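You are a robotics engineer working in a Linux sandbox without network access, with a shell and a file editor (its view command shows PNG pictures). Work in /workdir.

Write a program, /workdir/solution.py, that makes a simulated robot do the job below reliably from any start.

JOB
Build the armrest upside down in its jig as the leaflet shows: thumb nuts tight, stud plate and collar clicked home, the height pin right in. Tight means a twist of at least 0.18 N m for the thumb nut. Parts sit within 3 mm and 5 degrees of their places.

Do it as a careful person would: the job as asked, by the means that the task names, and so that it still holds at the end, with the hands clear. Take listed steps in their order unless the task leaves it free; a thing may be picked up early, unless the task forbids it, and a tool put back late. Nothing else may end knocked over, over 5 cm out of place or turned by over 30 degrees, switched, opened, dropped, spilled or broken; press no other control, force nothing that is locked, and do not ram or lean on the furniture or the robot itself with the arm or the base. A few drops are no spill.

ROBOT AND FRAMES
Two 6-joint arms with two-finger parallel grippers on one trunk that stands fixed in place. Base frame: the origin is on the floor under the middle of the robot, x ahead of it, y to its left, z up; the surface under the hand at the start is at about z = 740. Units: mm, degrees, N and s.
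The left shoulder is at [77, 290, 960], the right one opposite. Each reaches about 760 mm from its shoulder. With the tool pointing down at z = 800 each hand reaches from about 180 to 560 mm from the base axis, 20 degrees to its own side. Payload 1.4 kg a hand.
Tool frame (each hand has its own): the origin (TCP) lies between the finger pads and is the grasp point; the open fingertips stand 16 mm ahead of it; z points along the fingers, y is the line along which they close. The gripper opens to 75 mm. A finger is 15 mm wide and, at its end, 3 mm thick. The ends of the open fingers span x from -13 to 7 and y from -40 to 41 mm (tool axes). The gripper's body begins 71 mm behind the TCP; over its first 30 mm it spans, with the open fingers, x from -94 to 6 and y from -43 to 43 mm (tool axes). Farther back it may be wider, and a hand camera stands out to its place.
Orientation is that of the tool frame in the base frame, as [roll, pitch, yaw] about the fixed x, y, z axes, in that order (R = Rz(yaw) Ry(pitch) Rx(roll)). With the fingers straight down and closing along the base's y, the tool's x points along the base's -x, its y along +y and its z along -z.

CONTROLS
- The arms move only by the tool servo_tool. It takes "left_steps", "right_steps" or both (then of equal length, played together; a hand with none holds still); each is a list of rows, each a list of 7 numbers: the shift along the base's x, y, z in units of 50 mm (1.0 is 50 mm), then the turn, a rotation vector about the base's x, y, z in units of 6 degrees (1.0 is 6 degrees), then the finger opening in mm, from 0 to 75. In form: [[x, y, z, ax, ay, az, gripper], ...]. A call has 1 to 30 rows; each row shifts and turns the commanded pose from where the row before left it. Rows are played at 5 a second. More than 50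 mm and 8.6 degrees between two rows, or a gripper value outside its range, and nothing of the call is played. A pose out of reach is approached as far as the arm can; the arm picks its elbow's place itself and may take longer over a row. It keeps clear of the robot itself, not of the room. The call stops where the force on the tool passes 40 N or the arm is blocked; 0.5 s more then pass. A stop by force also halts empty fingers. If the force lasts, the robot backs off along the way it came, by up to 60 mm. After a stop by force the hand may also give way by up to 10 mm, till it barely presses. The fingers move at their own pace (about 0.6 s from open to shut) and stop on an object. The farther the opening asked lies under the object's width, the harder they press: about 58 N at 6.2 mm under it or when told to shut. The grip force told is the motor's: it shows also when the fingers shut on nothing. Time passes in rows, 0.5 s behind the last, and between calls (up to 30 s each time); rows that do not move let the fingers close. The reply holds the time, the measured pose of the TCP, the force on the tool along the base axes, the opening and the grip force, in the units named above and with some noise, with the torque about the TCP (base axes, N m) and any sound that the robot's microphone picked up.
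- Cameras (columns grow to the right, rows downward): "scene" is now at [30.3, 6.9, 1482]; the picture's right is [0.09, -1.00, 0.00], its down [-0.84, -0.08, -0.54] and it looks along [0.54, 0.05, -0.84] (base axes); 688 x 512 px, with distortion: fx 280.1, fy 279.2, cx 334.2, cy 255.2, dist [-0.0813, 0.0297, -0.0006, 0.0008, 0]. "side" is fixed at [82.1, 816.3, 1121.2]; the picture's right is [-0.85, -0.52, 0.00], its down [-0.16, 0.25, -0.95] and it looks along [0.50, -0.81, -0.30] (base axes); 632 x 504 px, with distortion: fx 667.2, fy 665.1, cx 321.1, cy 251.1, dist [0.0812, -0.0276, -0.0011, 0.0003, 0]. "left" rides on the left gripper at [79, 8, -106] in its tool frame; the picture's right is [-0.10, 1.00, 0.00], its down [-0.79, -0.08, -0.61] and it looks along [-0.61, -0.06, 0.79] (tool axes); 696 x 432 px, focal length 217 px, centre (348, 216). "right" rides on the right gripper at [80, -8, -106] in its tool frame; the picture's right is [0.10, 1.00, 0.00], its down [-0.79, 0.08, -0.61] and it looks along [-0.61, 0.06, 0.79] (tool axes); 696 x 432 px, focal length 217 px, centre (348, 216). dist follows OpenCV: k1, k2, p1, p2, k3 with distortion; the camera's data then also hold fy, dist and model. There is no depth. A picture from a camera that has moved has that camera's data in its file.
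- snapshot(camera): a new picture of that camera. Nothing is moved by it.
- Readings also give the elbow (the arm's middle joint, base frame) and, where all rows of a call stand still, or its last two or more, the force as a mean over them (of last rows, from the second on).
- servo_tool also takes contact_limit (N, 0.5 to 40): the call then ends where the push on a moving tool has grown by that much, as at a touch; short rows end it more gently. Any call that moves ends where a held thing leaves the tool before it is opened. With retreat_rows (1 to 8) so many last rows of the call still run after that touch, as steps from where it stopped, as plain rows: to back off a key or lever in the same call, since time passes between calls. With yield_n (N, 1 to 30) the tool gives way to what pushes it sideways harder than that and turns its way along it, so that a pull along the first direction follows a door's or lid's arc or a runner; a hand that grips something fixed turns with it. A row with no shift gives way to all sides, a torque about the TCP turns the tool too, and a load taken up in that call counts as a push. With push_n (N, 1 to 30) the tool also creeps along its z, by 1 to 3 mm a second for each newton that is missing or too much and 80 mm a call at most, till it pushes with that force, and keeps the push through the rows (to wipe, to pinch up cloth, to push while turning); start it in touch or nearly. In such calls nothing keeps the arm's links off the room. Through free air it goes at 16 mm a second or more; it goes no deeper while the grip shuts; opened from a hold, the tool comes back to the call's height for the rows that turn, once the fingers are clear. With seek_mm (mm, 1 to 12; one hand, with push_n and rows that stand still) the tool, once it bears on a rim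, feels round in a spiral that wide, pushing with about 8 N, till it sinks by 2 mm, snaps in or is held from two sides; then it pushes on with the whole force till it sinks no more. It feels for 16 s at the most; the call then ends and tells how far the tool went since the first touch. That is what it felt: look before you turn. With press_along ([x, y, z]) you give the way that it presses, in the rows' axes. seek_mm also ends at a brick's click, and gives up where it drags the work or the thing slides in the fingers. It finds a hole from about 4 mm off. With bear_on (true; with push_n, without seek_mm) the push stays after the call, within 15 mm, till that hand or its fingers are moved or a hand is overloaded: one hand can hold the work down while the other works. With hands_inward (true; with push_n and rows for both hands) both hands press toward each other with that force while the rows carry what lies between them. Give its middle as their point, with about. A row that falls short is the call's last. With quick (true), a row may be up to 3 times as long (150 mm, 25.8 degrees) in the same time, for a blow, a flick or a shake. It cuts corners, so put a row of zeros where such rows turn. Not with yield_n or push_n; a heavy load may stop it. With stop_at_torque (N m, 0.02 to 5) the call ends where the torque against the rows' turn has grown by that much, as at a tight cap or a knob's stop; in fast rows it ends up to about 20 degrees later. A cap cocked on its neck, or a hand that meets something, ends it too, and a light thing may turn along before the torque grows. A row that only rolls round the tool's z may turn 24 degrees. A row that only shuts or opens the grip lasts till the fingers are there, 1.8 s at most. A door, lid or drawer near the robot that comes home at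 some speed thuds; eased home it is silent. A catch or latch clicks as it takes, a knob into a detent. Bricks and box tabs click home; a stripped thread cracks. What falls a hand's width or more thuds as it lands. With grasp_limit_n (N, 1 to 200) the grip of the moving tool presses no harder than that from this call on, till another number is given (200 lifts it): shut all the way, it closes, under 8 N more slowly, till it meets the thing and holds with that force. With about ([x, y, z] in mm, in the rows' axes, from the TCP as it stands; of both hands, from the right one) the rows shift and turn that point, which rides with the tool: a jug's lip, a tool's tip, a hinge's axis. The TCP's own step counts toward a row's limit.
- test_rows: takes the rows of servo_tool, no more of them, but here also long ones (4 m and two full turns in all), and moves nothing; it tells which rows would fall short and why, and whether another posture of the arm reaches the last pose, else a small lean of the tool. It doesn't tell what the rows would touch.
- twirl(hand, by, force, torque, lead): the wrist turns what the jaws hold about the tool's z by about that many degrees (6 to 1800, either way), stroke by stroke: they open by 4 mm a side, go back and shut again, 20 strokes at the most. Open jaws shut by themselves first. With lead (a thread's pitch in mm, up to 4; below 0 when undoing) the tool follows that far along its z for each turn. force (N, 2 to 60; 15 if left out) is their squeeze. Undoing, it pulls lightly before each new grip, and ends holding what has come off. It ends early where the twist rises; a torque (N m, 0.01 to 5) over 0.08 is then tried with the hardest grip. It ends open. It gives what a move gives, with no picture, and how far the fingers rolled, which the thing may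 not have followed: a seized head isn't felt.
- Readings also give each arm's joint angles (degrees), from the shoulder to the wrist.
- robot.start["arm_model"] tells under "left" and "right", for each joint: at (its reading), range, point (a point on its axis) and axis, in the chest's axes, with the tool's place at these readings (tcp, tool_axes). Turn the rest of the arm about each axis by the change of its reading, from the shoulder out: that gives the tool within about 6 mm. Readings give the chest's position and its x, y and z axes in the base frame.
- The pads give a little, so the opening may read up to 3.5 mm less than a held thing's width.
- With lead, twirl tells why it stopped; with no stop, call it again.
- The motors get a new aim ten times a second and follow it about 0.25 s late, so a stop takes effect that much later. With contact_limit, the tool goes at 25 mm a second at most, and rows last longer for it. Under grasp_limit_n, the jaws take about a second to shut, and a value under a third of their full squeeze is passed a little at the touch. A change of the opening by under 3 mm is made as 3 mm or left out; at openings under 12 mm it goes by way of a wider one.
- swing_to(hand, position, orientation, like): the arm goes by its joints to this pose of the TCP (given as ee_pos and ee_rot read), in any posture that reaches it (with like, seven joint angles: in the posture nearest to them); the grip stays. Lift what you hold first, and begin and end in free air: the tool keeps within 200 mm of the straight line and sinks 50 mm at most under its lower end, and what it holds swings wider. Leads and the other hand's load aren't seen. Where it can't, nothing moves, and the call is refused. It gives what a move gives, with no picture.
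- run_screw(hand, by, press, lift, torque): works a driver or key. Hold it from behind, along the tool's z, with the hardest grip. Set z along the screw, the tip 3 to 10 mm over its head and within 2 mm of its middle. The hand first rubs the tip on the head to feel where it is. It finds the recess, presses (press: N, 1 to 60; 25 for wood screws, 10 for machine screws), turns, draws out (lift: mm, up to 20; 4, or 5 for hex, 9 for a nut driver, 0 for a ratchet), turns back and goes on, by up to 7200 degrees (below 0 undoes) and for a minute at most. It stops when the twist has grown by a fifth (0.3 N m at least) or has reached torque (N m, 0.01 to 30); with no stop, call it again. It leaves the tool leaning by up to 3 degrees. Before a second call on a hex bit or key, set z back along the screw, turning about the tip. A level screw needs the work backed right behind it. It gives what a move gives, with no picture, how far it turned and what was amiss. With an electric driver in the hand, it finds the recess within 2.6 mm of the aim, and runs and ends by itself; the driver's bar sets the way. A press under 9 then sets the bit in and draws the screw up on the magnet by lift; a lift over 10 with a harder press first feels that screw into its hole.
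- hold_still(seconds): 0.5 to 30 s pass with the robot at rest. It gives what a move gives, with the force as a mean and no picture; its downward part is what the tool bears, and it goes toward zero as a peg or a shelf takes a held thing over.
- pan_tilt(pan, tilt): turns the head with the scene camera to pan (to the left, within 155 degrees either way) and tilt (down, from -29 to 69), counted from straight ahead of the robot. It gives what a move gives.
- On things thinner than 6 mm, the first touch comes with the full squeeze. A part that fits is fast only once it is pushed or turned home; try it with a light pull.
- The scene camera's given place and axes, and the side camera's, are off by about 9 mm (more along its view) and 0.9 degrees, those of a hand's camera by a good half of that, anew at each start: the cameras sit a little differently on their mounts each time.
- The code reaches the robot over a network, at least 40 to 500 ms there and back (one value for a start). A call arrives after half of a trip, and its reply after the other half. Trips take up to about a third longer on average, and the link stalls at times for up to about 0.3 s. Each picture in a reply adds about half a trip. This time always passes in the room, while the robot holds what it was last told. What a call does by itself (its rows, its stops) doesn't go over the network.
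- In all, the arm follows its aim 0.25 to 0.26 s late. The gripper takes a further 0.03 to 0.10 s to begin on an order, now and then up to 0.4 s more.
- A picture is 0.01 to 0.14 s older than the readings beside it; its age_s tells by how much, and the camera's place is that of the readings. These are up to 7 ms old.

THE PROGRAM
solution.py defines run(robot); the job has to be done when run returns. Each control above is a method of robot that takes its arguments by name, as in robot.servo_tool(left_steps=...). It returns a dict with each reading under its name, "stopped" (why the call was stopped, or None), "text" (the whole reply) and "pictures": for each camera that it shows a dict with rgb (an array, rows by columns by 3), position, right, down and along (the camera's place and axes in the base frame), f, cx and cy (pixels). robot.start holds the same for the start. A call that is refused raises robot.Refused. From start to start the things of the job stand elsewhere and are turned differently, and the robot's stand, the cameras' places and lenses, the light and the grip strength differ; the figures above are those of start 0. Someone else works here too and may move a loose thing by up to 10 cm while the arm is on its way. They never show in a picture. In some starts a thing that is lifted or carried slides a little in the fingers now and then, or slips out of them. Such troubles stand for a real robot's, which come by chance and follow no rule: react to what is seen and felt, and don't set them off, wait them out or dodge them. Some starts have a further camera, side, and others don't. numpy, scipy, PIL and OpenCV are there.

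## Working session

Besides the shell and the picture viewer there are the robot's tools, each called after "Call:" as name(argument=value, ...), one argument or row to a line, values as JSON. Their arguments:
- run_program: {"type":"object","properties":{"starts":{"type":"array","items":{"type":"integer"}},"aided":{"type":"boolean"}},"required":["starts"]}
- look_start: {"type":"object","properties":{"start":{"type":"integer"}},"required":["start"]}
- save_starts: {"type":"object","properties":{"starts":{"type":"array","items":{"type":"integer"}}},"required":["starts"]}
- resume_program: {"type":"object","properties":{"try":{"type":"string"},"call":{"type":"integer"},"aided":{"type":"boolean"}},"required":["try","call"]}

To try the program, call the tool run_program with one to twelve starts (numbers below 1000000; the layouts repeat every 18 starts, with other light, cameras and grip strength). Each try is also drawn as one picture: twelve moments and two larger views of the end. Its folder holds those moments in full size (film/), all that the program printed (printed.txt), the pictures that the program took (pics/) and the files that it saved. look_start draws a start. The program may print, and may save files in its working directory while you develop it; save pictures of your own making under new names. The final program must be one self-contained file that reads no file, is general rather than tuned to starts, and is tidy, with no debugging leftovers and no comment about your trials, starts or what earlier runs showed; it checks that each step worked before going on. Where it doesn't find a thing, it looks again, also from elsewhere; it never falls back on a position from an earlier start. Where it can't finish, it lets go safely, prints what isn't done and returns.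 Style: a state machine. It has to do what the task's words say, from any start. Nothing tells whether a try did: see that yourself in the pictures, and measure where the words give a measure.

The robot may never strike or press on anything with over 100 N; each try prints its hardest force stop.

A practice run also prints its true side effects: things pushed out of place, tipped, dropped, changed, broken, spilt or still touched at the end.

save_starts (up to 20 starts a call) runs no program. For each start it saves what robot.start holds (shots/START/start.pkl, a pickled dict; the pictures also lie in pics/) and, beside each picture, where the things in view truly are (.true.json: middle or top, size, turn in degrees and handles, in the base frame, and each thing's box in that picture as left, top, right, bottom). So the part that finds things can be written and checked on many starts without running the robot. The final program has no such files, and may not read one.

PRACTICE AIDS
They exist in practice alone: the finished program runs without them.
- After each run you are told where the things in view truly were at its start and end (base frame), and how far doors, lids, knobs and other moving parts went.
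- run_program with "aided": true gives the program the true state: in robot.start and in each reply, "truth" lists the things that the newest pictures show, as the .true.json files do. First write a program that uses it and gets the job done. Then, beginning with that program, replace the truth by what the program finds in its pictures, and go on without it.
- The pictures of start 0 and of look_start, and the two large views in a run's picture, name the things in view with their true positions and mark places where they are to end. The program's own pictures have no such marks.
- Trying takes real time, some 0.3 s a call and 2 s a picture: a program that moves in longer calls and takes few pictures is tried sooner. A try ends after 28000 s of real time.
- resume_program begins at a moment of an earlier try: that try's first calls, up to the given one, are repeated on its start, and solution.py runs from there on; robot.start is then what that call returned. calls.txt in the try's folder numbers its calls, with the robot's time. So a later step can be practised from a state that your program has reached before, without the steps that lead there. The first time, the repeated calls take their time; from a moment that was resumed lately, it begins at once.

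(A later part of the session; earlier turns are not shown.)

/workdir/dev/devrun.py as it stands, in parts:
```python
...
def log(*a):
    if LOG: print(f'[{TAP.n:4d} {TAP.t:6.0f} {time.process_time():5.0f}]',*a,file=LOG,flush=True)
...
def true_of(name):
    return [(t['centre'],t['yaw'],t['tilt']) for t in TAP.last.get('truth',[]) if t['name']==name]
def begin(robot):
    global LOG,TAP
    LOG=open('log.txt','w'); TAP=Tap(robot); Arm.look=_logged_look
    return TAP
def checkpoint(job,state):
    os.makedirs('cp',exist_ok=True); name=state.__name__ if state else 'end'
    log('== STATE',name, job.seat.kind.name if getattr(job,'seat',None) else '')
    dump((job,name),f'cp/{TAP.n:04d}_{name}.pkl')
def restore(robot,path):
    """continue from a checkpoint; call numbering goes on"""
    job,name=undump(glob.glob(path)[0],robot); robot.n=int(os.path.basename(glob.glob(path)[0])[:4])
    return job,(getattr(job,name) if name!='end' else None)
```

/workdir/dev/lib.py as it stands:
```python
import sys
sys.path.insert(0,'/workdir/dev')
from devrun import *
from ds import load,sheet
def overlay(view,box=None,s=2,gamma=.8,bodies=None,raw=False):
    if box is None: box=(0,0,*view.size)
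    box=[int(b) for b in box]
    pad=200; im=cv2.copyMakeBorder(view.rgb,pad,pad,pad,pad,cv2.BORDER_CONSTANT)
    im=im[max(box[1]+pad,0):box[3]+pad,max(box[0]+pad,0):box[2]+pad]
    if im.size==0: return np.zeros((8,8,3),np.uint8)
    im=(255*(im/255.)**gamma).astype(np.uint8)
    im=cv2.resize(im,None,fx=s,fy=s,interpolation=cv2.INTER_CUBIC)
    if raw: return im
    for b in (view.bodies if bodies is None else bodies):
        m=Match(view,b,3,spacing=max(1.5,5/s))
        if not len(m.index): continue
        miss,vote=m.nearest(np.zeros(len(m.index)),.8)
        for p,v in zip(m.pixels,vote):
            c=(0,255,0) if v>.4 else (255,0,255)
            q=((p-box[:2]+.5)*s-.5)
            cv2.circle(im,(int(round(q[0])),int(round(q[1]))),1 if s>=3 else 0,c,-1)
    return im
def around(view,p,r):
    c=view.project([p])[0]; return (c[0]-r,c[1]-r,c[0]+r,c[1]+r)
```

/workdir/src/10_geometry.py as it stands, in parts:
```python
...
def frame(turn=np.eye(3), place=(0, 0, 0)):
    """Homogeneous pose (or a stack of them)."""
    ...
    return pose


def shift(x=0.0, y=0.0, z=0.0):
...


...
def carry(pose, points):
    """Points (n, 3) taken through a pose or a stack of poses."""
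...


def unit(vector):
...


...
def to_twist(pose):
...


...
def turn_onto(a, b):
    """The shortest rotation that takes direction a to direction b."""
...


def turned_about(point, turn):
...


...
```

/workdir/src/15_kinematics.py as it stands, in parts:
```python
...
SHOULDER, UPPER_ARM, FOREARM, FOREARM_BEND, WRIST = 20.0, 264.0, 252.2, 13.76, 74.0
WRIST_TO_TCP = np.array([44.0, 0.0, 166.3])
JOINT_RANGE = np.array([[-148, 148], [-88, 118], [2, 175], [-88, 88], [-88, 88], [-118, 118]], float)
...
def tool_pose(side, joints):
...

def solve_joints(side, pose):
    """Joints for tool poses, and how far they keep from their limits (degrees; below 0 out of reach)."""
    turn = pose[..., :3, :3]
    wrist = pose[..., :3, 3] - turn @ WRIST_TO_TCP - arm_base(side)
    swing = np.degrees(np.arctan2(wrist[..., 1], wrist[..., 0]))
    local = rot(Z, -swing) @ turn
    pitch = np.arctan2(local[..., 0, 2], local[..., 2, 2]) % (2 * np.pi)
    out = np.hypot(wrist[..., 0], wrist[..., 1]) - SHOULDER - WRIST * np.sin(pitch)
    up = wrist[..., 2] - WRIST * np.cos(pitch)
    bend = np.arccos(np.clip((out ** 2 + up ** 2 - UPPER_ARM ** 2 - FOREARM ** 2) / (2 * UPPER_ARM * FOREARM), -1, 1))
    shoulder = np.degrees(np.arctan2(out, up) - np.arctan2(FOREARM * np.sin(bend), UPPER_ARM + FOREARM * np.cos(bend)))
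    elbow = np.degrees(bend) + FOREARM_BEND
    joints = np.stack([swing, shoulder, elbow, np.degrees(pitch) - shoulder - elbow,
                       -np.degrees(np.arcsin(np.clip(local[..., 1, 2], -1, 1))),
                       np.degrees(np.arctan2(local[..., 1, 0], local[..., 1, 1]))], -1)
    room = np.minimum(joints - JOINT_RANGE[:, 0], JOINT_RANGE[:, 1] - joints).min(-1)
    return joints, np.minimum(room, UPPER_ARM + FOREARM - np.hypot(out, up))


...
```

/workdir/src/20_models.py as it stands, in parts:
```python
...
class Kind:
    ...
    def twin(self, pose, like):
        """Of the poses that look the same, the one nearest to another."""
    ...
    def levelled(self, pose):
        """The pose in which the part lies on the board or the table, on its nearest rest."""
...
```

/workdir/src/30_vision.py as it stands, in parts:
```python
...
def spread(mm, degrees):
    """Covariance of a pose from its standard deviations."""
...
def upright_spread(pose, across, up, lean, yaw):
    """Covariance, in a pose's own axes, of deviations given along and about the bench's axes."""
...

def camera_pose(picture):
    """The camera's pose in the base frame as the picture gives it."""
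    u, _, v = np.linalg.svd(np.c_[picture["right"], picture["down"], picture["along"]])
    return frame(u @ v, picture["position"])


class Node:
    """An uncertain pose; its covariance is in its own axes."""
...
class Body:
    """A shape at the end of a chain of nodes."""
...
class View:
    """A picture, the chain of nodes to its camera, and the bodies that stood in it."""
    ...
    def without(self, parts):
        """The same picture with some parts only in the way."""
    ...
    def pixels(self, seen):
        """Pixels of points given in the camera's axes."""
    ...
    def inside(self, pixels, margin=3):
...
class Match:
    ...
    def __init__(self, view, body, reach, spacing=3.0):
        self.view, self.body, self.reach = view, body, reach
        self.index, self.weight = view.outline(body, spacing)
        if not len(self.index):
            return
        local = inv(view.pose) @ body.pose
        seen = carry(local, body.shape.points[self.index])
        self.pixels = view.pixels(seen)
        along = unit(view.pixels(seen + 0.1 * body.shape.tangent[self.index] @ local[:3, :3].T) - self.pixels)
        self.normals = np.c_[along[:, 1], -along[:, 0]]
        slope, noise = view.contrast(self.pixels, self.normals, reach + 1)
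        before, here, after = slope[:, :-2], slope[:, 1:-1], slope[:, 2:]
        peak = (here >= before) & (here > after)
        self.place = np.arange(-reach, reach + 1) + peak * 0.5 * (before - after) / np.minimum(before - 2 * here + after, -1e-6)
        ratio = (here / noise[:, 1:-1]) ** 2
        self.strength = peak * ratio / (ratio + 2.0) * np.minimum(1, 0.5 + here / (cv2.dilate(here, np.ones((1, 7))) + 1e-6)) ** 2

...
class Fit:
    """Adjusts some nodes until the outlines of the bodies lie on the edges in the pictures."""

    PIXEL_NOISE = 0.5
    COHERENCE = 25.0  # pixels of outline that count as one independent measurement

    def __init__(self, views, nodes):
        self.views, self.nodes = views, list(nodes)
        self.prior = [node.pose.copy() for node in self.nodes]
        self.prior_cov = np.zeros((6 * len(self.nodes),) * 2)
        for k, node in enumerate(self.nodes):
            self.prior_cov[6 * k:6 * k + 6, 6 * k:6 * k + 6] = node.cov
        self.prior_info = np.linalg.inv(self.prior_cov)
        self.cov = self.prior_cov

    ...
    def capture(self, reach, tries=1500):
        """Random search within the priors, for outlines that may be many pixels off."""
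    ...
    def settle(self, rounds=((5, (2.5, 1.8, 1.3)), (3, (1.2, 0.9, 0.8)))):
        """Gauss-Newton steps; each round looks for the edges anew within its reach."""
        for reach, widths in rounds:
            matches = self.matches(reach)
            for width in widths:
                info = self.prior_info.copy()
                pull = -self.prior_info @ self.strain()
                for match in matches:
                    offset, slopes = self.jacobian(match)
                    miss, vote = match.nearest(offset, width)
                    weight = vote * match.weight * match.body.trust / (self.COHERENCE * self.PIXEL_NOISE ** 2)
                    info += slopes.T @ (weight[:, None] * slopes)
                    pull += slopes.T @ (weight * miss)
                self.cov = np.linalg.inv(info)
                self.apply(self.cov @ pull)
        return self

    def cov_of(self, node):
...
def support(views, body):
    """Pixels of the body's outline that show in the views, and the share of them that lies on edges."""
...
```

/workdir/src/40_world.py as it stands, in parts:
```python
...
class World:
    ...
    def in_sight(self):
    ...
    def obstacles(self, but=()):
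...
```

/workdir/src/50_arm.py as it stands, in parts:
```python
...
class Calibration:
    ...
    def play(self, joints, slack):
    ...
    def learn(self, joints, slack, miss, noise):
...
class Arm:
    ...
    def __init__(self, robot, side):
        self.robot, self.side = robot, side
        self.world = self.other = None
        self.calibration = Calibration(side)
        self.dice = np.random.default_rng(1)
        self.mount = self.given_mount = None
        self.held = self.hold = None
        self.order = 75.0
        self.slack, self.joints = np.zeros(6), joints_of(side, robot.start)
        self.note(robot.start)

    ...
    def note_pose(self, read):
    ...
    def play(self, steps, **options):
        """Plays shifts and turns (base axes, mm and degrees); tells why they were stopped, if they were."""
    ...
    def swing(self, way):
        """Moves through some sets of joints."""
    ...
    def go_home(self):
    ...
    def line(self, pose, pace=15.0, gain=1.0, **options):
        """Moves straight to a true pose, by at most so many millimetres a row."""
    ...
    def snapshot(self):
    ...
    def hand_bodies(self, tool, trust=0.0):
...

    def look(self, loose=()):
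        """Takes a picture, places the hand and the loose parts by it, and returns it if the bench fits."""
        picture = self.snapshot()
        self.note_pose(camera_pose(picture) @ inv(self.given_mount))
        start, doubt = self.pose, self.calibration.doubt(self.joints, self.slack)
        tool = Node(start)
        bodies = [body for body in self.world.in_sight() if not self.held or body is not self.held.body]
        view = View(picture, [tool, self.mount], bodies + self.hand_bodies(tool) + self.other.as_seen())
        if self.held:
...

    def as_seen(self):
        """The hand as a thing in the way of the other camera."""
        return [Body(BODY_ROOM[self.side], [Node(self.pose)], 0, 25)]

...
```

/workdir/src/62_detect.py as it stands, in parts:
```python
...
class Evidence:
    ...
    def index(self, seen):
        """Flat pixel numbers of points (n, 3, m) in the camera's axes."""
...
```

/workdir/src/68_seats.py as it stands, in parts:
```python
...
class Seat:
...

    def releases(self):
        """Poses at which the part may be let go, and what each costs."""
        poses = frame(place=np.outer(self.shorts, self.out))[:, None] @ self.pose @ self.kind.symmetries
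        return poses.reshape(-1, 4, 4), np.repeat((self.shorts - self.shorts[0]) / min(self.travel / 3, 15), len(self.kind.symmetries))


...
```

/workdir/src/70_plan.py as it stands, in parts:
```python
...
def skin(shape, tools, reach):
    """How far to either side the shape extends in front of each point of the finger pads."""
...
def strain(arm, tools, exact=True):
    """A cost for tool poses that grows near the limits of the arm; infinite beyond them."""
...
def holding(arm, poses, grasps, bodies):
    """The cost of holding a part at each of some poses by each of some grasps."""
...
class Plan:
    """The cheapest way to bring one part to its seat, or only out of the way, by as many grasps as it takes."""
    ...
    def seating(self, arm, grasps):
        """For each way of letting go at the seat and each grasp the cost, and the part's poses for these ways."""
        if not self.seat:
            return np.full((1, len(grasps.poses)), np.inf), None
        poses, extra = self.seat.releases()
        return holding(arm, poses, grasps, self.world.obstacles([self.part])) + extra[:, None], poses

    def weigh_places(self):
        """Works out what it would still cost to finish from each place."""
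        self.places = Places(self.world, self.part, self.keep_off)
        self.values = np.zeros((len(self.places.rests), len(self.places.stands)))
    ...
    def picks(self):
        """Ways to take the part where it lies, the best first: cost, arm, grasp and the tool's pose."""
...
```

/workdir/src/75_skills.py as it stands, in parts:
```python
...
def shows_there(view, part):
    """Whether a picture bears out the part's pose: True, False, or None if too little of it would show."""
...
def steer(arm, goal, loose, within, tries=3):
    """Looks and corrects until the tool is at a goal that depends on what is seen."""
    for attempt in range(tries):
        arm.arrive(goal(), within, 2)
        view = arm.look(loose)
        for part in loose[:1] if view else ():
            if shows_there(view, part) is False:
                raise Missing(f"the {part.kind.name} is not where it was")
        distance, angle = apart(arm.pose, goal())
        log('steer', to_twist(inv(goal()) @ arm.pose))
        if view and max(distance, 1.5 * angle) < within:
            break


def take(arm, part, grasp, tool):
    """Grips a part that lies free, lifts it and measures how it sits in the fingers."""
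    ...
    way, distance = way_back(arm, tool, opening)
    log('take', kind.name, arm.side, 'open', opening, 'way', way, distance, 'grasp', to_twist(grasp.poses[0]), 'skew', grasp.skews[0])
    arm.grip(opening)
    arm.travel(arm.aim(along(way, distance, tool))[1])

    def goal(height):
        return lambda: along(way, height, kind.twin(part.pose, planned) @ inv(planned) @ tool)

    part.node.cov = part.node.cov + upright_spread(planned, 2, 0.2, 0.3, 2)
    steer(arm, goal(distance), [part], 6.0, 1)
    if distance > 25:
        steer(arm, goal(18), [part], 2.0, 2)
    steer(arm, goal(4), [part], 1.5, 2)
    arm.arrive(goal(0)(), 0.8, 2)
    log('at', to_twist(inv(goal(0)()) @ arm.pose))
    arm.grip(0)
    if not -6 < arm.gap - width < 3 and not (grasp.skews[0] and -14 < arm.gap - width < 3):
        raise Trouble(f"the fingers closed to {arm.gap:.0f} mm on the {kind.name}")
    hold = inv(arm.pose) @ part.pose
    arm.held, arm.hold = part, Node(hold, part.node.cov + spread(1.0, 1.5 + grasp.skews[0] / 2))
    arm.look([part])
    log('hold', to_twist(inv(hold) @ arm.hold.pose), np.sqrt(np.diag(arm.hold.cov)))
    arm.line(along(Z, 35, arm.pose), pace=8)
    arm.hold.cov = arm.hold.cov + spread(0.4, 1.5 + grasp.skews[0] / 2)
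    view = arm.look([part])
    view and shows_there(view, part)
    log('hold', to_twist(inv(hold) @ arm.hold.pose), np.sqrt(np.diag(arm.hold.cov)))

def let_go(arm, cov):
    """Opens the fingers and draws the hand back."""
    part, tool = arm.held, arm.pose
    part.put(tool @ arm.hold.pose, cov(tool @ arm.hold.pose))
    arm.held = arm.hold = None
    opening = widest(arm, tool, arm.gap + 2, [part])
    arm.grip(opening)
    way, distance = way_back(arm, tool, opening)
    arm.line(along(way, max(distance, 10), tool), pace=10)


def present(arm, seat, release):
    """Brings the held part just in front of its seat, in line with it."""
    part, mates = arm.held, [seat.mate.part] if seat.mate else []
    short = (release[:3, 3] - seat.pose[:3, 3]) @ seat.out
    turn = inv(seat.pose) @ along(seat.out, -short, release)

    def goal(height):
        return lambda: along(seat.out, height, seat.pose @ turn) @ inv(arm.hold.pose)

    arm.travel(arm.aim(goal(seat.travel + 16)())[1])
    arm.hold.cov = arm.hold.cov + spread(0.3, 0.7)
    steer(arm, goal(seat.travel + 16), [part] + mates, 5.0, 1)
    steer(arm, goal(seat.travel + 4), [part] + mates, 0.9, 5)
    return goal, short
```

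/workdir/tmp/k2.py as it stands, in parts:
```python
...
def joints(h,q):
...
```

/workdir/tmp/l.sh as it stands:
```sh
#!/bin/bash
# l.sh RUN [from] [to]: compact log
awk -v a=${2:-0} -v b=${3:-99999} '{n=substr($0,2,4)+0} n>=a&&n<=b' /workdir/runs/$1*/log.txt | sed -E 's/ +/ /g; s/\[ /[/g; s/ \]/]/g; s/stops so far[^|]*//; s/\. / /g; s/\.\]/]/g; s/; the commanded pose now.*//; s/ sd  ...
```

View /workdir/tmp/a.png

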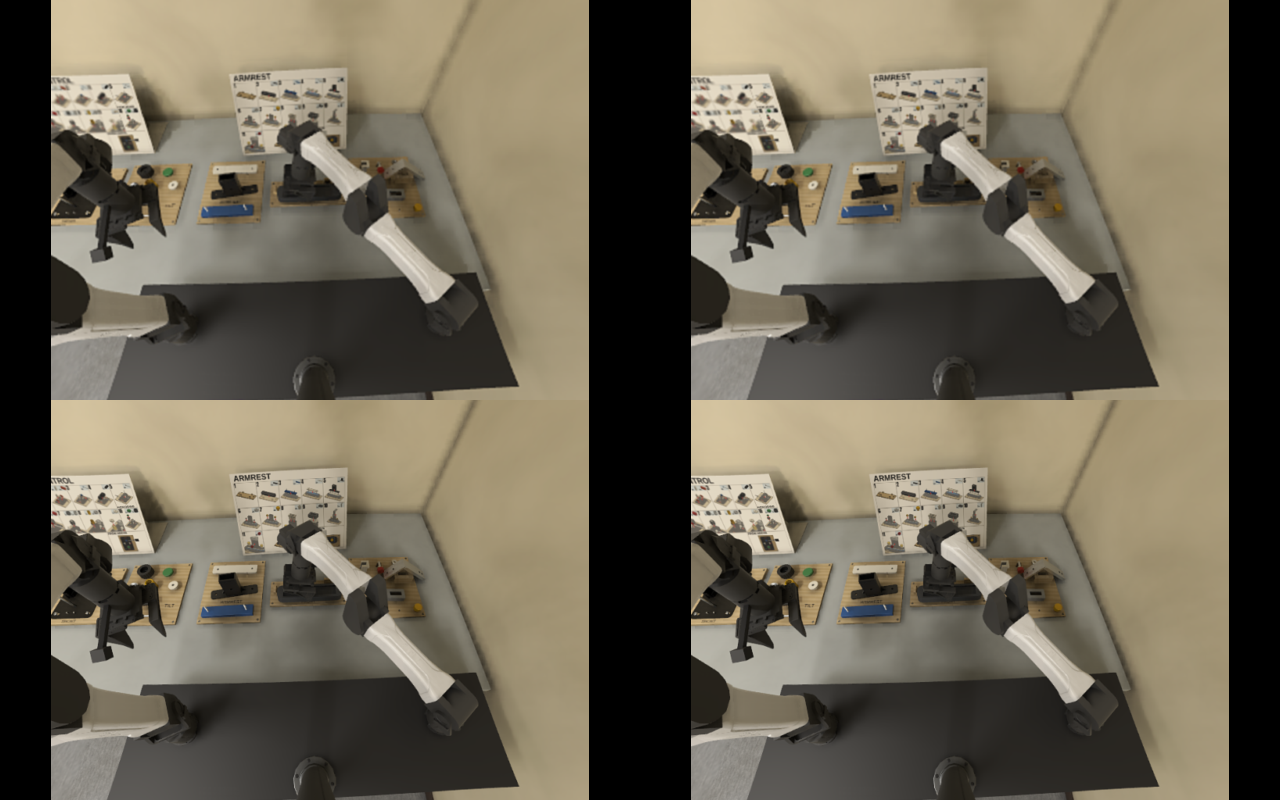

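```bash
cd /workdir; sed -i 's/^ims=\[\]/ims=[]; cv2.imwrite("tmp\/a.png",np.zeros((8,8,3),np.uint8))/' tmp/v.py; cat > solution.py <<'EOF'
import sys; sys.path.insert(0,'/workdir/dev')
from devrun import *
def run(robot):
    robot=begin(robot)
    job,state=restore(robot,'/workdir/runs/011_start14/cp/0056_choose.pkl')
    arm=job.arms[1]
    for tilt in (0,):
      for el in (70,55,48,42,38,34,30,26,22):
        sh=82-el/2-3
        j=np.array([35,sh,el,180-sh-el-15,0,0.]); 
        log('ELBOW',el,'room',solve_joints('right',tool_pose('right',j))[1],'z',tool_pose('right',j)[2,3])
        try:
            arm.swing([j]); log('joints',arm.joints-j)
            for st in ([0,0,-10],[0,0,10],[-4,6,0],[4,-6,0]):
                b=arm.read[:3,3].copy(); arm.play([np.r_[st,0,0,0]/2]*2); log('  moved',arm.read[:3,3]-b-st,'el %.1f'%arm.joints[2],'F',np.array(arm.reply['right_contact_force']),arm.reply['stopped'] or '')
        except Trouble as t: log(t)
EOF
```

```text
(no output)
```

Call:
resume_program(
  try="011_start14",
  call=56,
)

```text
start 14: the program ran to its end; ended at 181 s after 37 calls; force stops 2, the hardest at 40 N; side effects: none; picture: runs/015_start14/film.png
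truly, at the start (base frame, mm): arm pad middle [349.0, -16.0, 753.0], turned -88.0 degrees; glide strip middle [608.0, 275.0, 760.0], turned -91.0 degrees; arm column middle [511.0, 267.0, 796.0], turned 98.0 degrees; spacer middle [627.0, -344.0, 752.0], turned -172.0 degrees; slide liner middle [523.0, -201.0, 768.0], turned -41.0 degrees; spacer middle [474.0, -228.0, 752.0], turned 82.0 degrees; slide liner middle [595.0, -216.0, 768.0], turned -91.0 degrees; seat bracket middle [561.0, -368.0, 753.0], turned -1.0 degrees; height pin middle [593.0, -275.0, 770.0], turned -90.0 degrees; stud plate middle [429.0, 279.0, 772.0], turned -89.0 degrees; thumb nut middle [425.0, -241.0, 760.0], turned -142.0 degrees; thumb nut middle [413.0, -375.0, 760.0], turned -90.0 degrees; column collar middle [471.0, -309.0, 759.0], turned -93.0 degrees
truly, at the end (base frame, mm): arm pad middle [349.0, -16.0, 753.0], turned -88.0 degrees; glide strip middle [608.0, 275.0, 760.0], turned -91.0 degrees; arm column middle [511.0, 267.0, 796.0], turned 98.0 degrees; spacer middle [627.0, -344.0, 752.0], turned -172.0 degrees; slide liner middle [523.0, -201.0, 768.0], turned -41.0 degrees; spacer middle [474.0, -228.0, 752.0], turned 82.0 degrees; slide liner middle [595.0, -216.0, 768.0], turned -91.0 degrees; seat bracket middle [561.0, -368.0, 753.0], turned -1.0 degrees; height pin middle [593.0, -275.0, 770.0], turned -90.0 degrees; stud plate middle [429.0, 279.0, 772.0], turned -89.0 degrees; thumb nut middle [425.0, -241.0, 760.0], turned -142.0 degrees; thumb nut middle [413.0, -375.0, 760.0], turned -90.0 degrees; column collar middle [471.0, -309.0, 759.0], turned -93.0 degrees; leaflet middle [798.0, 52.0, 873.0], turned -87.0 degrees; lever paddle middle [473.0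, 574.0, 768.0], turned 90.0 degrees; height lever middle [413.0, 595.0, 771.0], turned 180.0 degrees
```

```bash
cd /workdir; tmp/l.sh 015 | grep -v "servo r 2 " | cut -c1-170 | sed -E 's/^\[[0-9 ]+\]//'
```

```text
 ELBOW 70 room 37.00000000000003 z 861.5716464823004
 servo r 14 [198.54 282.51 -127.73 2.37 -7.5 39.25] g 75.0 -> [445.1 -30.4 863.3] F [-3 -1.4 0.6] T [0 0 0] gap 75.0 0.1 
 joints [-0 -0.38 0.26 0.12 0.13 0.48]
 moved [0 -0.1 1.5] el 71.3 F [0.7 0.2 1.3] 
 moved [1.2 -0.4 -3.6] el 70.1 F [-0.5 -1 -1.2] 
 moved [0.1 0 0.4] el 69.9 F [-1.8 -2.3 -1] 
 moved [-1.2 0.6 -0.8] el 70.2 F [0 0.5 0.2] 
 ELBOW 55 room 29.499999999999993 z 868.7877327144747
 servo r 1 [22.91 16.06 7.99 0.11 -0.16 0.6] g 75.0 -> [467.5 -16.1 869.4] F [-3.9 -1.2 -1.4] T [0.01 -0.05 -0.03] gap 75.0 0.0 
 joints [-0.14 -0.93 1.57 -0.94 -0.01 -0.03]
 moved [1.6 1.5 2] el 56.6 F [-0.9 -0.4 0.7] 
 moved [0.9 0.4 -1.2] el 55.1 F [-2.3 -2 -0.5] 
 moved [-0.7 -0.8 -0.3] el 55.1 F [2.2 1.6 0.5] 
 moved [-1.8 0 -1.9] el 55.5 F [2.6 2.7 -0.2] 
 ELBOW 48 room 22.860429260731337 z 871.2693745401664
 servo r 1 [8.73 6.45 3.27 0.06 -0.08 0] g 75.0 -> [478 -7.8 874] F [-5.5 -3 -0.6] T [0 -0.01 -0.02] gap 75.0 0.0 
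 joints [-0.05 -0.41 0.19 -0.49 -0.01 -0.04]
 moved [-1 -0.3 0.6] el 49.5 F [0.6 -0.1 0.7] 
 moved [0.7 0.8 -0.5] el 47.8 F [-0.6 -0.6 -0.4] 
 moved [0.2 -2.3 -0.7] el 47.7 F [-3.5 -2.4 -0.5] 
 moved [-0.9 1.7 0.3] el 48.0 F [-0.1 0.2 0.2] 
 ELBOW 42 room 15.587716091682182 z 872.9372636157063
 servo r 1 [5.06 3.43 -0.76 -0.23 0.33 0] g 75.0 -> [483.7 -4.9 873.8] F [-4.2 -2.7 -0.9] T [0.01 -0.02 -0.02] gap 75.0 0.0 
 joints [-0.11 -0.82 1.41 -1.29 0.1 -0.01]
 moved [-2.2 -1.2 -2.4] el 45.8 F [4.5 3.6 -0.2] 
 moved [2 2.1 1.4] el 41.5 F [-4.4 -2.8 -1.3] 
 moved [0.5 -1.7 -0.2] el 41.2 F [2.3 1.5 0.4] 
 moved [-1.6 0.7 -0.4] el 41.9 F [-4.1 -2.3 -1.8] 
 ELBOW 38 room 11.500013627978433 z 873.8112104437023
 servo r 1 [2.95 2.83 1.61 0.14 -0.03 -0.27] g 75.0 -> [486.4 -2.1 875] F [-3.2 -1.9 -1.1] T [0 -0.08 0.05] gap 75.0 0.1 
 joints [-0.06 -0.36 0.45 -0.49 0.01 0.04]
 moved [-2.6 -1.2 -3.5] el 41.0 F [1.1 1 0.3] 
 moved [3 1.6 2.8] el 37.7 F [-5.1 -3.1 -1] 
 moved [0.5 -0.2 1.5] el 36.7 F [-4.4 -1.9 -0.8] 
 moved [-0.9 0.8 0.1] el 36.7 F [-3.9 -1.1 -1.3] 
 ELBOW 34 room 8.026858610005775 z 874.4934977765995
 servo r 1 [1.76 0.9 -1.41 -0.19 0.11 0.17] g 75.0 -> [487.1 -1.3 873.4] F [3.4 2.1 -0.2] T [-0.03 0.04 -0.02] gap 75.0 0.1 
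 joints [-0.03 -0.97 2.12 -1.15 0.04 0.16]
 moved [-1.7 -1 -3.4] el 39.7 F [4.1 3.2 -0.1] 
 moved [3 1.8 4] el 36.6 F [-4.5 -2.7 0] 
 moved [-0.5 -0.8 -0.9] el 35.8 F [-4.5 -3.8 -0.9] 
 moved [0.5 1.3 0.9] el 35.3 F [-4.3 -3.4 -0.9] 
 ELBOW 30 room 5.172489711049195 z 874.9832943523807
 servo r 1 [2.08 1.43 0.98 -0.17 0.25 0.2] g 75.0 -> [493 2.2 875.7] F [-4.1 -2.7 -0.6] T [-0.01 -0.02 0.02] gap 75.0 0.0 
 joints [-0.06 0.03 -0.17 -0.46 0.06 -0.15]
 moved [-4.2 -2.1 -2.6] el 33.8 F [4.2 2.7 0.1] 
 moved [0.4 -0.6 -3.2] el 29.8 F [0.7 0.4 -1.1] 
 moved [1.4 0.6 5.6] el 29.1 F [-4.6 -2.1 -0.8] 
 moved [-3.3 -0.2 -3.6] el 30.2 F [2.9 2.9 0.7] 
 ELBOW 26 room 2.9403902864182783 z 875.2800034293657
 servo r 1 [5.03 2.82 3.38 0.65 -0.76 -0.17] g 75.0 -> [492.8 2.1 860.7] F [-2.5 -1.8 -1.6] T [-0.02 0.03 0] gap 75.0 0.0 | stopped in row 1 (right hand): the f
 the right arm was stopped on its way: stopped in row 1 (right hand): the force on the tool passed its limit at 40 N (the readings are from after the stop); the
 ELBOW 22 room 1.3332842104176734 z 875.383263513249
 servo r 1 [0.89 1.57 14.68 0.48 -0.52 -0.07] g 75.0 -> [492 3 858.5] F [3.9 2.7 0.2] T [0.03 0.04 0] gap 75.0 0.0 | stopped in row 1 (right hand): the force on
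 the right arm was stopped on its way: stopped in row 1 (right hand): the force on the tool passed its limit at 40 N (the readings are from after the stop); the
```

```bash
cd /workdir; ls runs/014*/views; timeout 60 python tmp/v.py 014 65,68,70 1.05 - both
```

```text
0059.pkl
0061.pkl
0064.pkl
0068.pkl
0070.pkl
0073.pkl
0075.pklTraceback (most recent call last):
  File "/workdir/tmp/v.py", line 8, in <module>
    v=undump(f'{run}/views/{int(n):04d}.pkl')
  File "/workdir/dev/devrun.py", line 29, in undump
    with open(path,'rb') as f:
         ~~~~^^^^^^^^^^^
FileNotFoundError: [Errno 2] No such file or directory: 'runs/014_start14/views/0065.pkl'
```

View /workdir/tmp/a.png

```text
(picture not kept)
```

```bash
cd /workdir; timeout 60 python tmp/v.py 014 64,68 2 170,0,530,260 both
```

```text
(no output)
```

View /workdir/tmp/a.png

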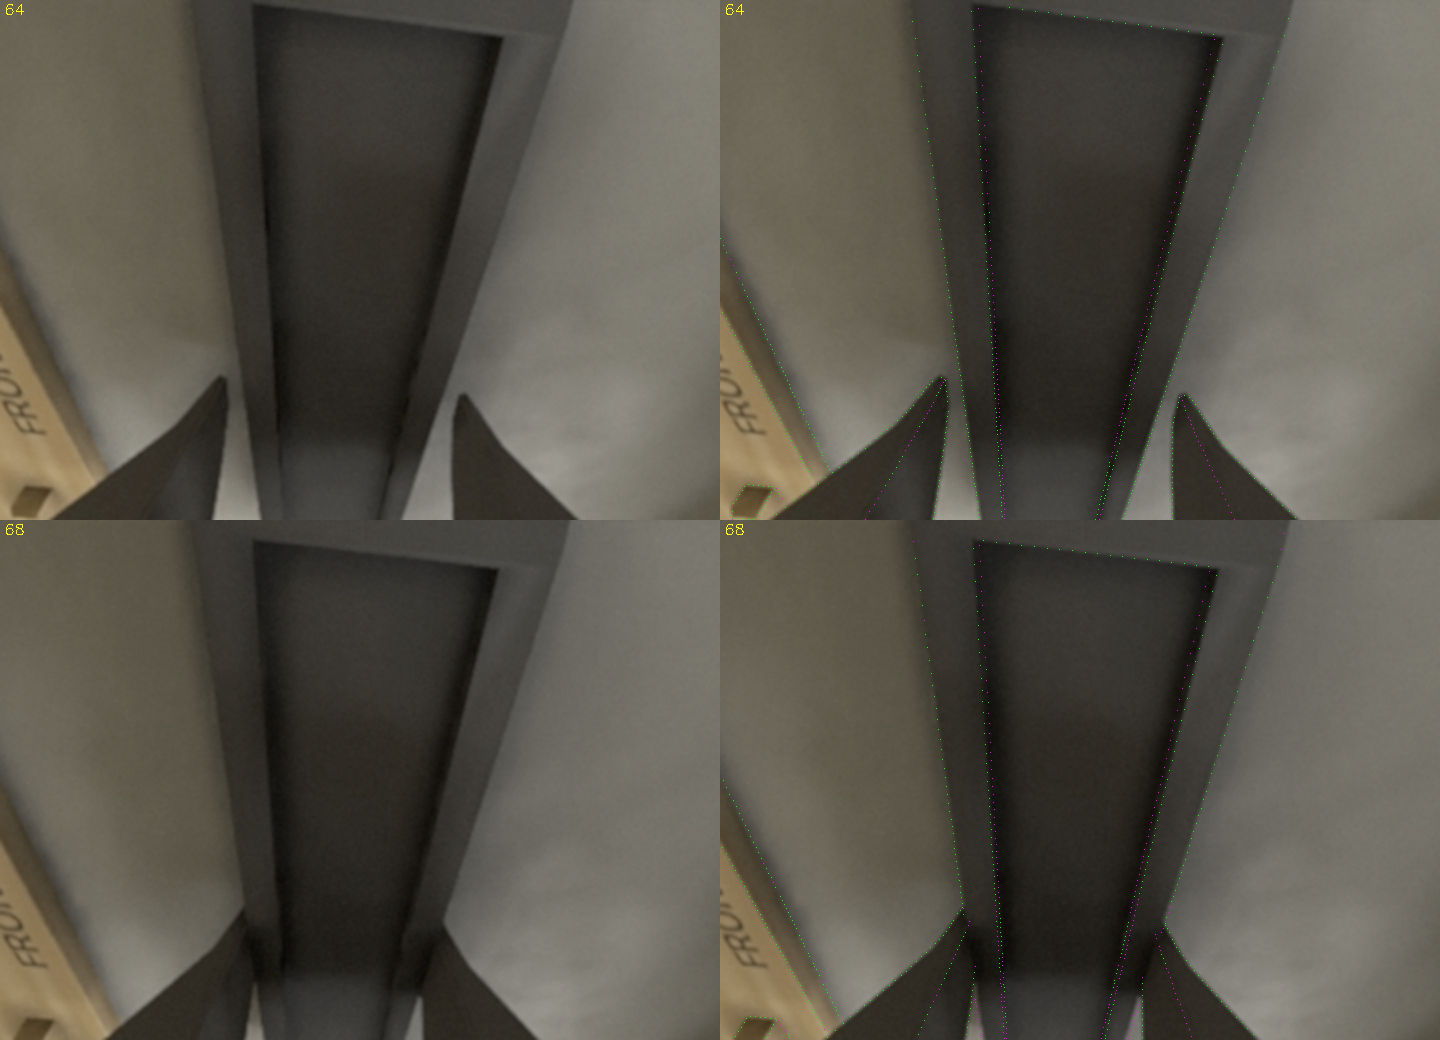

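```bash
cd /workdir; python - <<'EOF'
p='src/15_kinematics.py'; s=open(p).read()
s=s.replace("WRIST_TO_TCP =","STRETCH = UPPER_ARM + FOREARM - 5.0  # nearer to a straight elbow the arm does not follow steadily\nWRIST_TO_TCP =")
s=s.replace("return joints, np.minimum(room, UPPER_ARM + FOREARM - np.hypot(out, up))","return joints, np.minimum(room, STRETCH - np.hypot(out, up))")
open(p,'w').write(s)

p='src/30_vision.py'; s=open(p).read()
s=s.replace('''        self.pixels = view.pixels(seen)
        along =''','''        self.pixels = view.pixels(seen)
        scale = view.focal[0] / np.linalg.norm(seen, axis=1)
        self.worth = self.weight * body.trust / (np.maximum(25, 30 * scale) * (0.42 ** 2 + (0.2 * scale) ** 2))
        along =''')
s=s.replace('''    PIXEL_NOISE = 0.5
    COHERENCE = 25.0  # pixels of outline that count as one independent measurement

''','')
s=s.replace("weight = vote * match.weight * match.body.trust / (self.COHERENCE * self.PIXEL_NOISE ** 2)","weight = vote * match.worth")
s=s.replace('''def camera_pose(picture):''','''def slip_spread(hold, mm, degrees):
    """Covariance, in a held part's own axes, of its sliding and turning between the finger pads."""
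    back = inv(shift(z=-6) @ hold)
    adjoint = np.kron(np.eye(2), back[:3, :3])
    adjoint[:3, 3:] = np.radians(np.cross(back[:3, 3], back[:3, :3].T).T)
    return adjoint @ spread((mm, 0.2 + 0.1 * mm, mm), (0.25 * degrees, degrees, 0.25 * degrees)) @ adjoint.T


def camera_pose(picture):''')
open(p,'w').write(s)

p='src/50_arm.py'; s=open(p).read()
a=s.index("    def look(self, loose=()):"); b=s.index("    def as_seen(self):")
s=s[:a]+'''    def look(self, loose=(), pressed=False):
        """Takes a picture, places the hand and the loose parts by it, and returns it if the bench fits."""
        picture = self.snapshot()
        self.note_pose(camera_pose(picture) @ inv(self.given_mount))
        start, doubt = self.pose, self.calibration.doubt(self.joints, self.slack) + pressed * spread(2, 0.5)
        tool = Node(start)
        bodies = [body for body in self.world.in_sight() if not self.held or body is not self.held.body]
        view = View(picture, [tool, self.mount], bodies + self.hand_bodies(tool) + self.other.as_seen())
        if self.held:
            self.held.body = Body(self.held.kind.shape, [tool, self.hold], trust=0, blur=1)
            view.bodies.append(self.held.body)
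        nodes = [part.node for part in loose]
        before = [node.pose for node in nodes]
        for widen in (1.5, 5.0):
            tool.pose, tool.cov = start, doubt * widen ** 2
            for node, pose in zip(nodes, before):
                node.pose = pose
            fit = Fit([view], [tool] + nodes)
            Fit([view.without(loose)], [tool]).capture(int(np.clip(3.5 * np.sqrt(np.trace(tool.cov)), 6, 44)))
            for node in nodes:
                if np.trace(node.cov) > 1.5:
                    Fit([view], [node]).capture(int(np.clip(2.5 * np.sqrt(np.trace(node.cov)), 6, 30)))
            fit.settle()
            counts = np.array([support([view], body) for body in view.bodies if body.trust])
            view.quality = counts[:, 0] @ counts[:, 1] / max(counts[:, 0].sum(), 1)
            if view.quality > 0.42 and counts[:, 0].sum() > 400:
                break
        else:
            for node, pose in zip(nodes, before):
                node.pose = pose
            tool.pose, view.quality = start, 0
        self.view = view
        if not view.quality:
            return None
        for node in nodes:
            node.cov = fit.cov_of(node) + upright_spread(node.pose, 0.2, 0.02, 0.02, 0.2)
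        tool.cov = fit.cov_of(tool)
        if not pressed:
            self.calibration.learn(self.joints, self.slack, to_twist(inv(self.world.base @ self.read) @ tool.pose), tool.cov)
        return view

    def hold_seen(self, start, mm, degrees):
        """Where the last picture shows the held part, searched from a pose; with the share of edges that fit."""
        view, node = copy.copy(self.view), Node(start, slip_spread(start, mm, degrees))
        body = Body(self.held.kind.shape, [view.chain[0], node])
        view.bodies = [other for other in view.bodies if other is not self.held.body] + [body]
        fit = Fit([view], [node])
        if mm > 1.5:
            fit.capture(int(min(4 * mm, 36)))
        fit.settle()
        return node.pose, support([view], body)[1]

'''+s[b:]
s=s.replace("self.held = self.hold = None\n        self.order","self.held = self.hold = self.view = None\n        self.order")
open(p,'w').write(s)

p='src/70_plan.py'; s=open(p).read()
s=s.replace('''        poses, extra = self.seat.releases()
        return holding(arm, poses, grasps, self.world.obstacles([self.part])) + extra[:, None], poses''','''        poses, extra = self.seat.releases()
        costs = holding(arm, poses, grasps, self.world.obstacles([self.part])) + extra[:, None]
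        pose, grasp = np.nonzero(np.isfinite(costs))
        ahead = np.tile(self.seat.ahead(), (len(self.seat.shorts), 1, 1))
        costs[pose, grasp] += strain(arm, ahead[pose] @ grasps.poses[grasp])[0] / 2
        return costs, poses''')
open(p,'w').write(s)
p='src/68_seats.py'; s=open(p).read()
s=s.replace('''    def releases(self):''','''    def ahead(self):
        """Poses from which the part is put in."""
        return frame(place=(self.travel + 12) * self.out) @ self.pose @ self.kind.symmetries

    def releases(self):''')
open(p,'w').write(s)

p='src/75_skills.py'; s=open(p).read()
a=s.index("    hold = inv(arm.pose) @ part.pose"); b=s.index("def let_go")
s=s[:a]+'''    level = grasp.skews[0] < 4
    part.node.pose = arm.pose @ squared(kind, inv(arm.pose) @ part.pose)
    part.node.cov = part.node.cov + upright_spread(part.pose, 1.0, 0.05 if level else 1.0, 0.05 if level else 3.0, 1.0)
    view = arm.look([part])
    hold = inv(view.chain[0].pose if view else arm.pose) @ part.pose
    arm.held, arm.hold = part, Node(hold)
    arm.shown, share = arm.hold_seen(hold, 1.0, 2.0)
    log('hold bias', to_twist(inv(hold) @ arm.shown), share)
    arm.line(along(Z, 35, arm.pose), pace=8)
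    arm.look()
    follow_hold(arm)


def squared(kind, hold):
    """How a part comes to sit between the fingers when they shut on it."""
    closing = hold[1, :3]
    axis = unit(closing * [1, 1, 0]) if kind.round else np.rint(0.7 * closing / np.abs(closing).max())
    hold = turned_about(8 * Z, turn_onto(hold[:3, :3] @ unit(axis), Y)) @ hold
    half = skin(kind.shape, inv(hold)[None], 40).max((1, 2))
    return shift(y=(half[1] - half[0]) / 2) @ hold if np.isfinite(half).all() else hold


def follow_hold(arm):
    """Compares the held part with how it last showed, and takes over any change."""
    shown, share = arm.hold_seen(arm.shown, 1.0, 2.0)
    kind = arm.held.kind
    other, other_share = arm.hold_seen(arm.shown, 5.0, 8.0)
    log('follow', to_twist(inv(arm.shown) @ shown), round(share, 2), to_twist(inv(arm.shown) @ other), round(other_share, 2))
    if other_share > share + 0.06:
        shown = other
    marks = kind.shape.cloud
    moved = [arm.lens.pixels(carry(inv(arm.mount.pose) @ pose, marks)) for pose in (arm.shown, shown)]
    seen = arm.lens.inside(moved[0])
    change = np.sqrt(np.mean((moved[1] - moved[0])[seen] ** 2) * 2)
    if change > 0.9:
        log('SLIP', change)
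        arm.hold = Node(shown @ inv(arm.shown) @ arm.hold.pose)
        arm.shown = shown


'''+s[b:]
s=s.replace('''        for part in loose[:1] if view else ():
            if''','''        if arm.held:
            follow_hold(arm)
        for part in loose[:1] if view else ():
            if''')
s=s.replace('''    arm.hold.cov = arm.hold.cov + spread(0.3, 0.7)
    steer(arm, goal(seat.travel + 16), [part] + mates, 5.0, 1)
    steer(arm, goal(seat.travel + 4), [part] + mates, 0.9, 5)''','''    steer(arm, goal(seat.travel + 12), mates, 5.0, 1)
    steer(arm, goal(seat.travel + 4), mates, 0.9, 5)''').replace("seat.travel + 16","seat.travel + 12")
s=s.replace("upright_spread(planned, 2, 0.2, 0.3, 2)","upright_spread(planned, 2, 0.05, 0.05, 2)")
open(p,'w').write(s)
EOF
cat > solution.py <<'EOF'
import sys; sys.path.insert(0,'/workdir/dev')
from devrun import *
def run(robot):
    robot=begin(robot)
    job,state=restore(robot,'/workdir/runs/011_start14/cp/0056_choose.pkl')
    w=job.world
    for p in w.parts:
        if p.kind is not BRACKET and p.kind not in (STRIP,PIN): p.put(p.kind.levelled(p.pose),upright_spread(p.pose,1,.1,.1,1))
    for seat in job.seats[:4]:
        job.seat=seat
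        part=[p for p in w.parts if p.kind is seat.kind and not p.seated][0]
        plan=Plan(w,job.arms,part,seat); c,arm,grasp,tool=plan.picks()[0]
        arm.other.go_home()
        take(arm,part,grasp,tool)
        g=copy.copy(grasp); g.poses=inv(arm.hold.pose)[None]
        costs,poses=plan.seating(arm,g); log('seating',costs.ravel()[:6], 'planned', plan.seating(arm,grasp)[0].ravel()[:6])
        if not np.isfinite(costs.min()): costs,poses=plan.seating(arm,grasp)
        goal,short=present(arm,seat,poses[costs.argmin()])
        def where(t,T): log(t,to_twist(inv(goal(0)()@arm.hold.pose)@T@arm.hold.pose),true_of(seat.kind.name))
        def see(): arm.look(pressed=True); follow_hold(arm); where('seen',arm.view.chain[0].pose)
        arm.line(goal(short-3)(),pace=4,contact_limit=6); where('down',arm.pose); see()
        if seat.kind is PLATE:
            arm.play([[0]*6]*12,push_n=25,press_along=[0,0,-1]); where('pushed',arm.pose); see()
        let_go(arm,lambda pose:spread(1,1))
        v=arm.look([part]); shows_there(v,part)
        log('SEATED',seat.kind.name,to_twist(inv(seat.pose)@seat.kind.twin(part.pose,seat.pose)),true_of(seat.kind.name))
        part.seated=True; seat.part=part
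        checkpoint(job,job.choose)
EOF
```

```text
(no output)
```

Call:
resume_program(
  try="011_start14",
  call=56,
  aided=true,
)

```text
start 14: the program crashed; ended at 259 s after 96 calls; force stops 0; side effects: none; picture: runs/016_start14/film.png
truly, at the start (base frame, mm): arm pad middle [349.0, -16.0, 753.0], turned -88.0 degrees; glide strip middle [608.0, 275.0, 760.0], turned -91.0 degrees; arm column middle [511.0, 267.0, 796.0], turned 98.0 degrees; spacer middle [627.0, -344.0, 752.0], turned -172.0 degrees; slide liner middle [523.0, -201.0, 768.0], turned -41.0 degrees; spacer middle [474.0, -228.0, 752.0], turned 82.0 degrees; slide liner middle [595.0, -216.0, 768.0], turned -91.0 degrees; seat bracket middle [561.0, -368.0, 753.0], turned -1.0 degrees; height pin middle [593.0, -275.0, 770.0], turned -90.0 degrees; stud plate middle [429.0, 279.0, 772.0], turned -89.0 degrees; thumb nut middle [425.0, -241.0, 760.0], turned -142.0 degrees; thumb nut middle [413.0, -375.0, 760.0], turned -90.0 degrees; column collar middle [471.0, -309.0, 759.0], turned -93.0 degrees
truly, at the end (base frame, mm): arm pad middle [508.0, -1.0, 765.0], turned -90.0 degrees; glide strip middle [508.0, -1.0, 792.0], turned -90.0 degrees; arm column middle [511.0, 267.0, 796.0], turned 98.0 degrees; spacer middle [627.0, -344.0, 752.0], turned -172.0 degrees; slide liner middle [523.0, -201.0, 768.0], turned -41.0 degrees; spacer middle [474.0, -228.0, 752.0], turned 82.0 degrees; slide liner middle [595.0, -216.0, 768.0], turned -91.0 degrees; seat bracket middle [561.0, -368.0, 753.0], turned -1.0 degrees; height pin middle [593.0, -275.0, 770.0], turned -90.0 degrees; stud plate middle [508.0, -1.0, 796.0], turned -90.0 degrees; thumb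 nut middle [425.0, -241.0, 760.0], turned -142.0 degrees; thumb nut middle [413.0, -375.0, 760.0], turned -90.0 degrees; column collar middle [471.0, -309.0, 759.0], turned -93.0 degrees; leaflet middle [798.0, 52.0, 873.0], turned -87.0 degrees
Traceback (most recent call last):
  File "solution.py", line 14, in run
    take(arm,part,grasp,tool)
    ~~~~^^^^^^^^^^^^^^^^^^^^^
  File "/workdir/src/75_skills.py", line 62, in take
    arm.travel(arm.aim(along(way, distance, tool))[1])
    ~~~~~~~~~~^^^^^^^^^^^^^^^^^^^^^^^^^^^^^^^^^^^^^^^^
  File "/workdir/src/50_arm.py", line 248, in travel
    self.swing(self.route(goal))
               ~~~~~~~~~~^^^^^^
  File "/workdir/src/50_arm.py", line 212, in route
    raise Trouble(f"the {self.side} arm finds no free way")
devrun.Trouble: the left arm finds no free way
```

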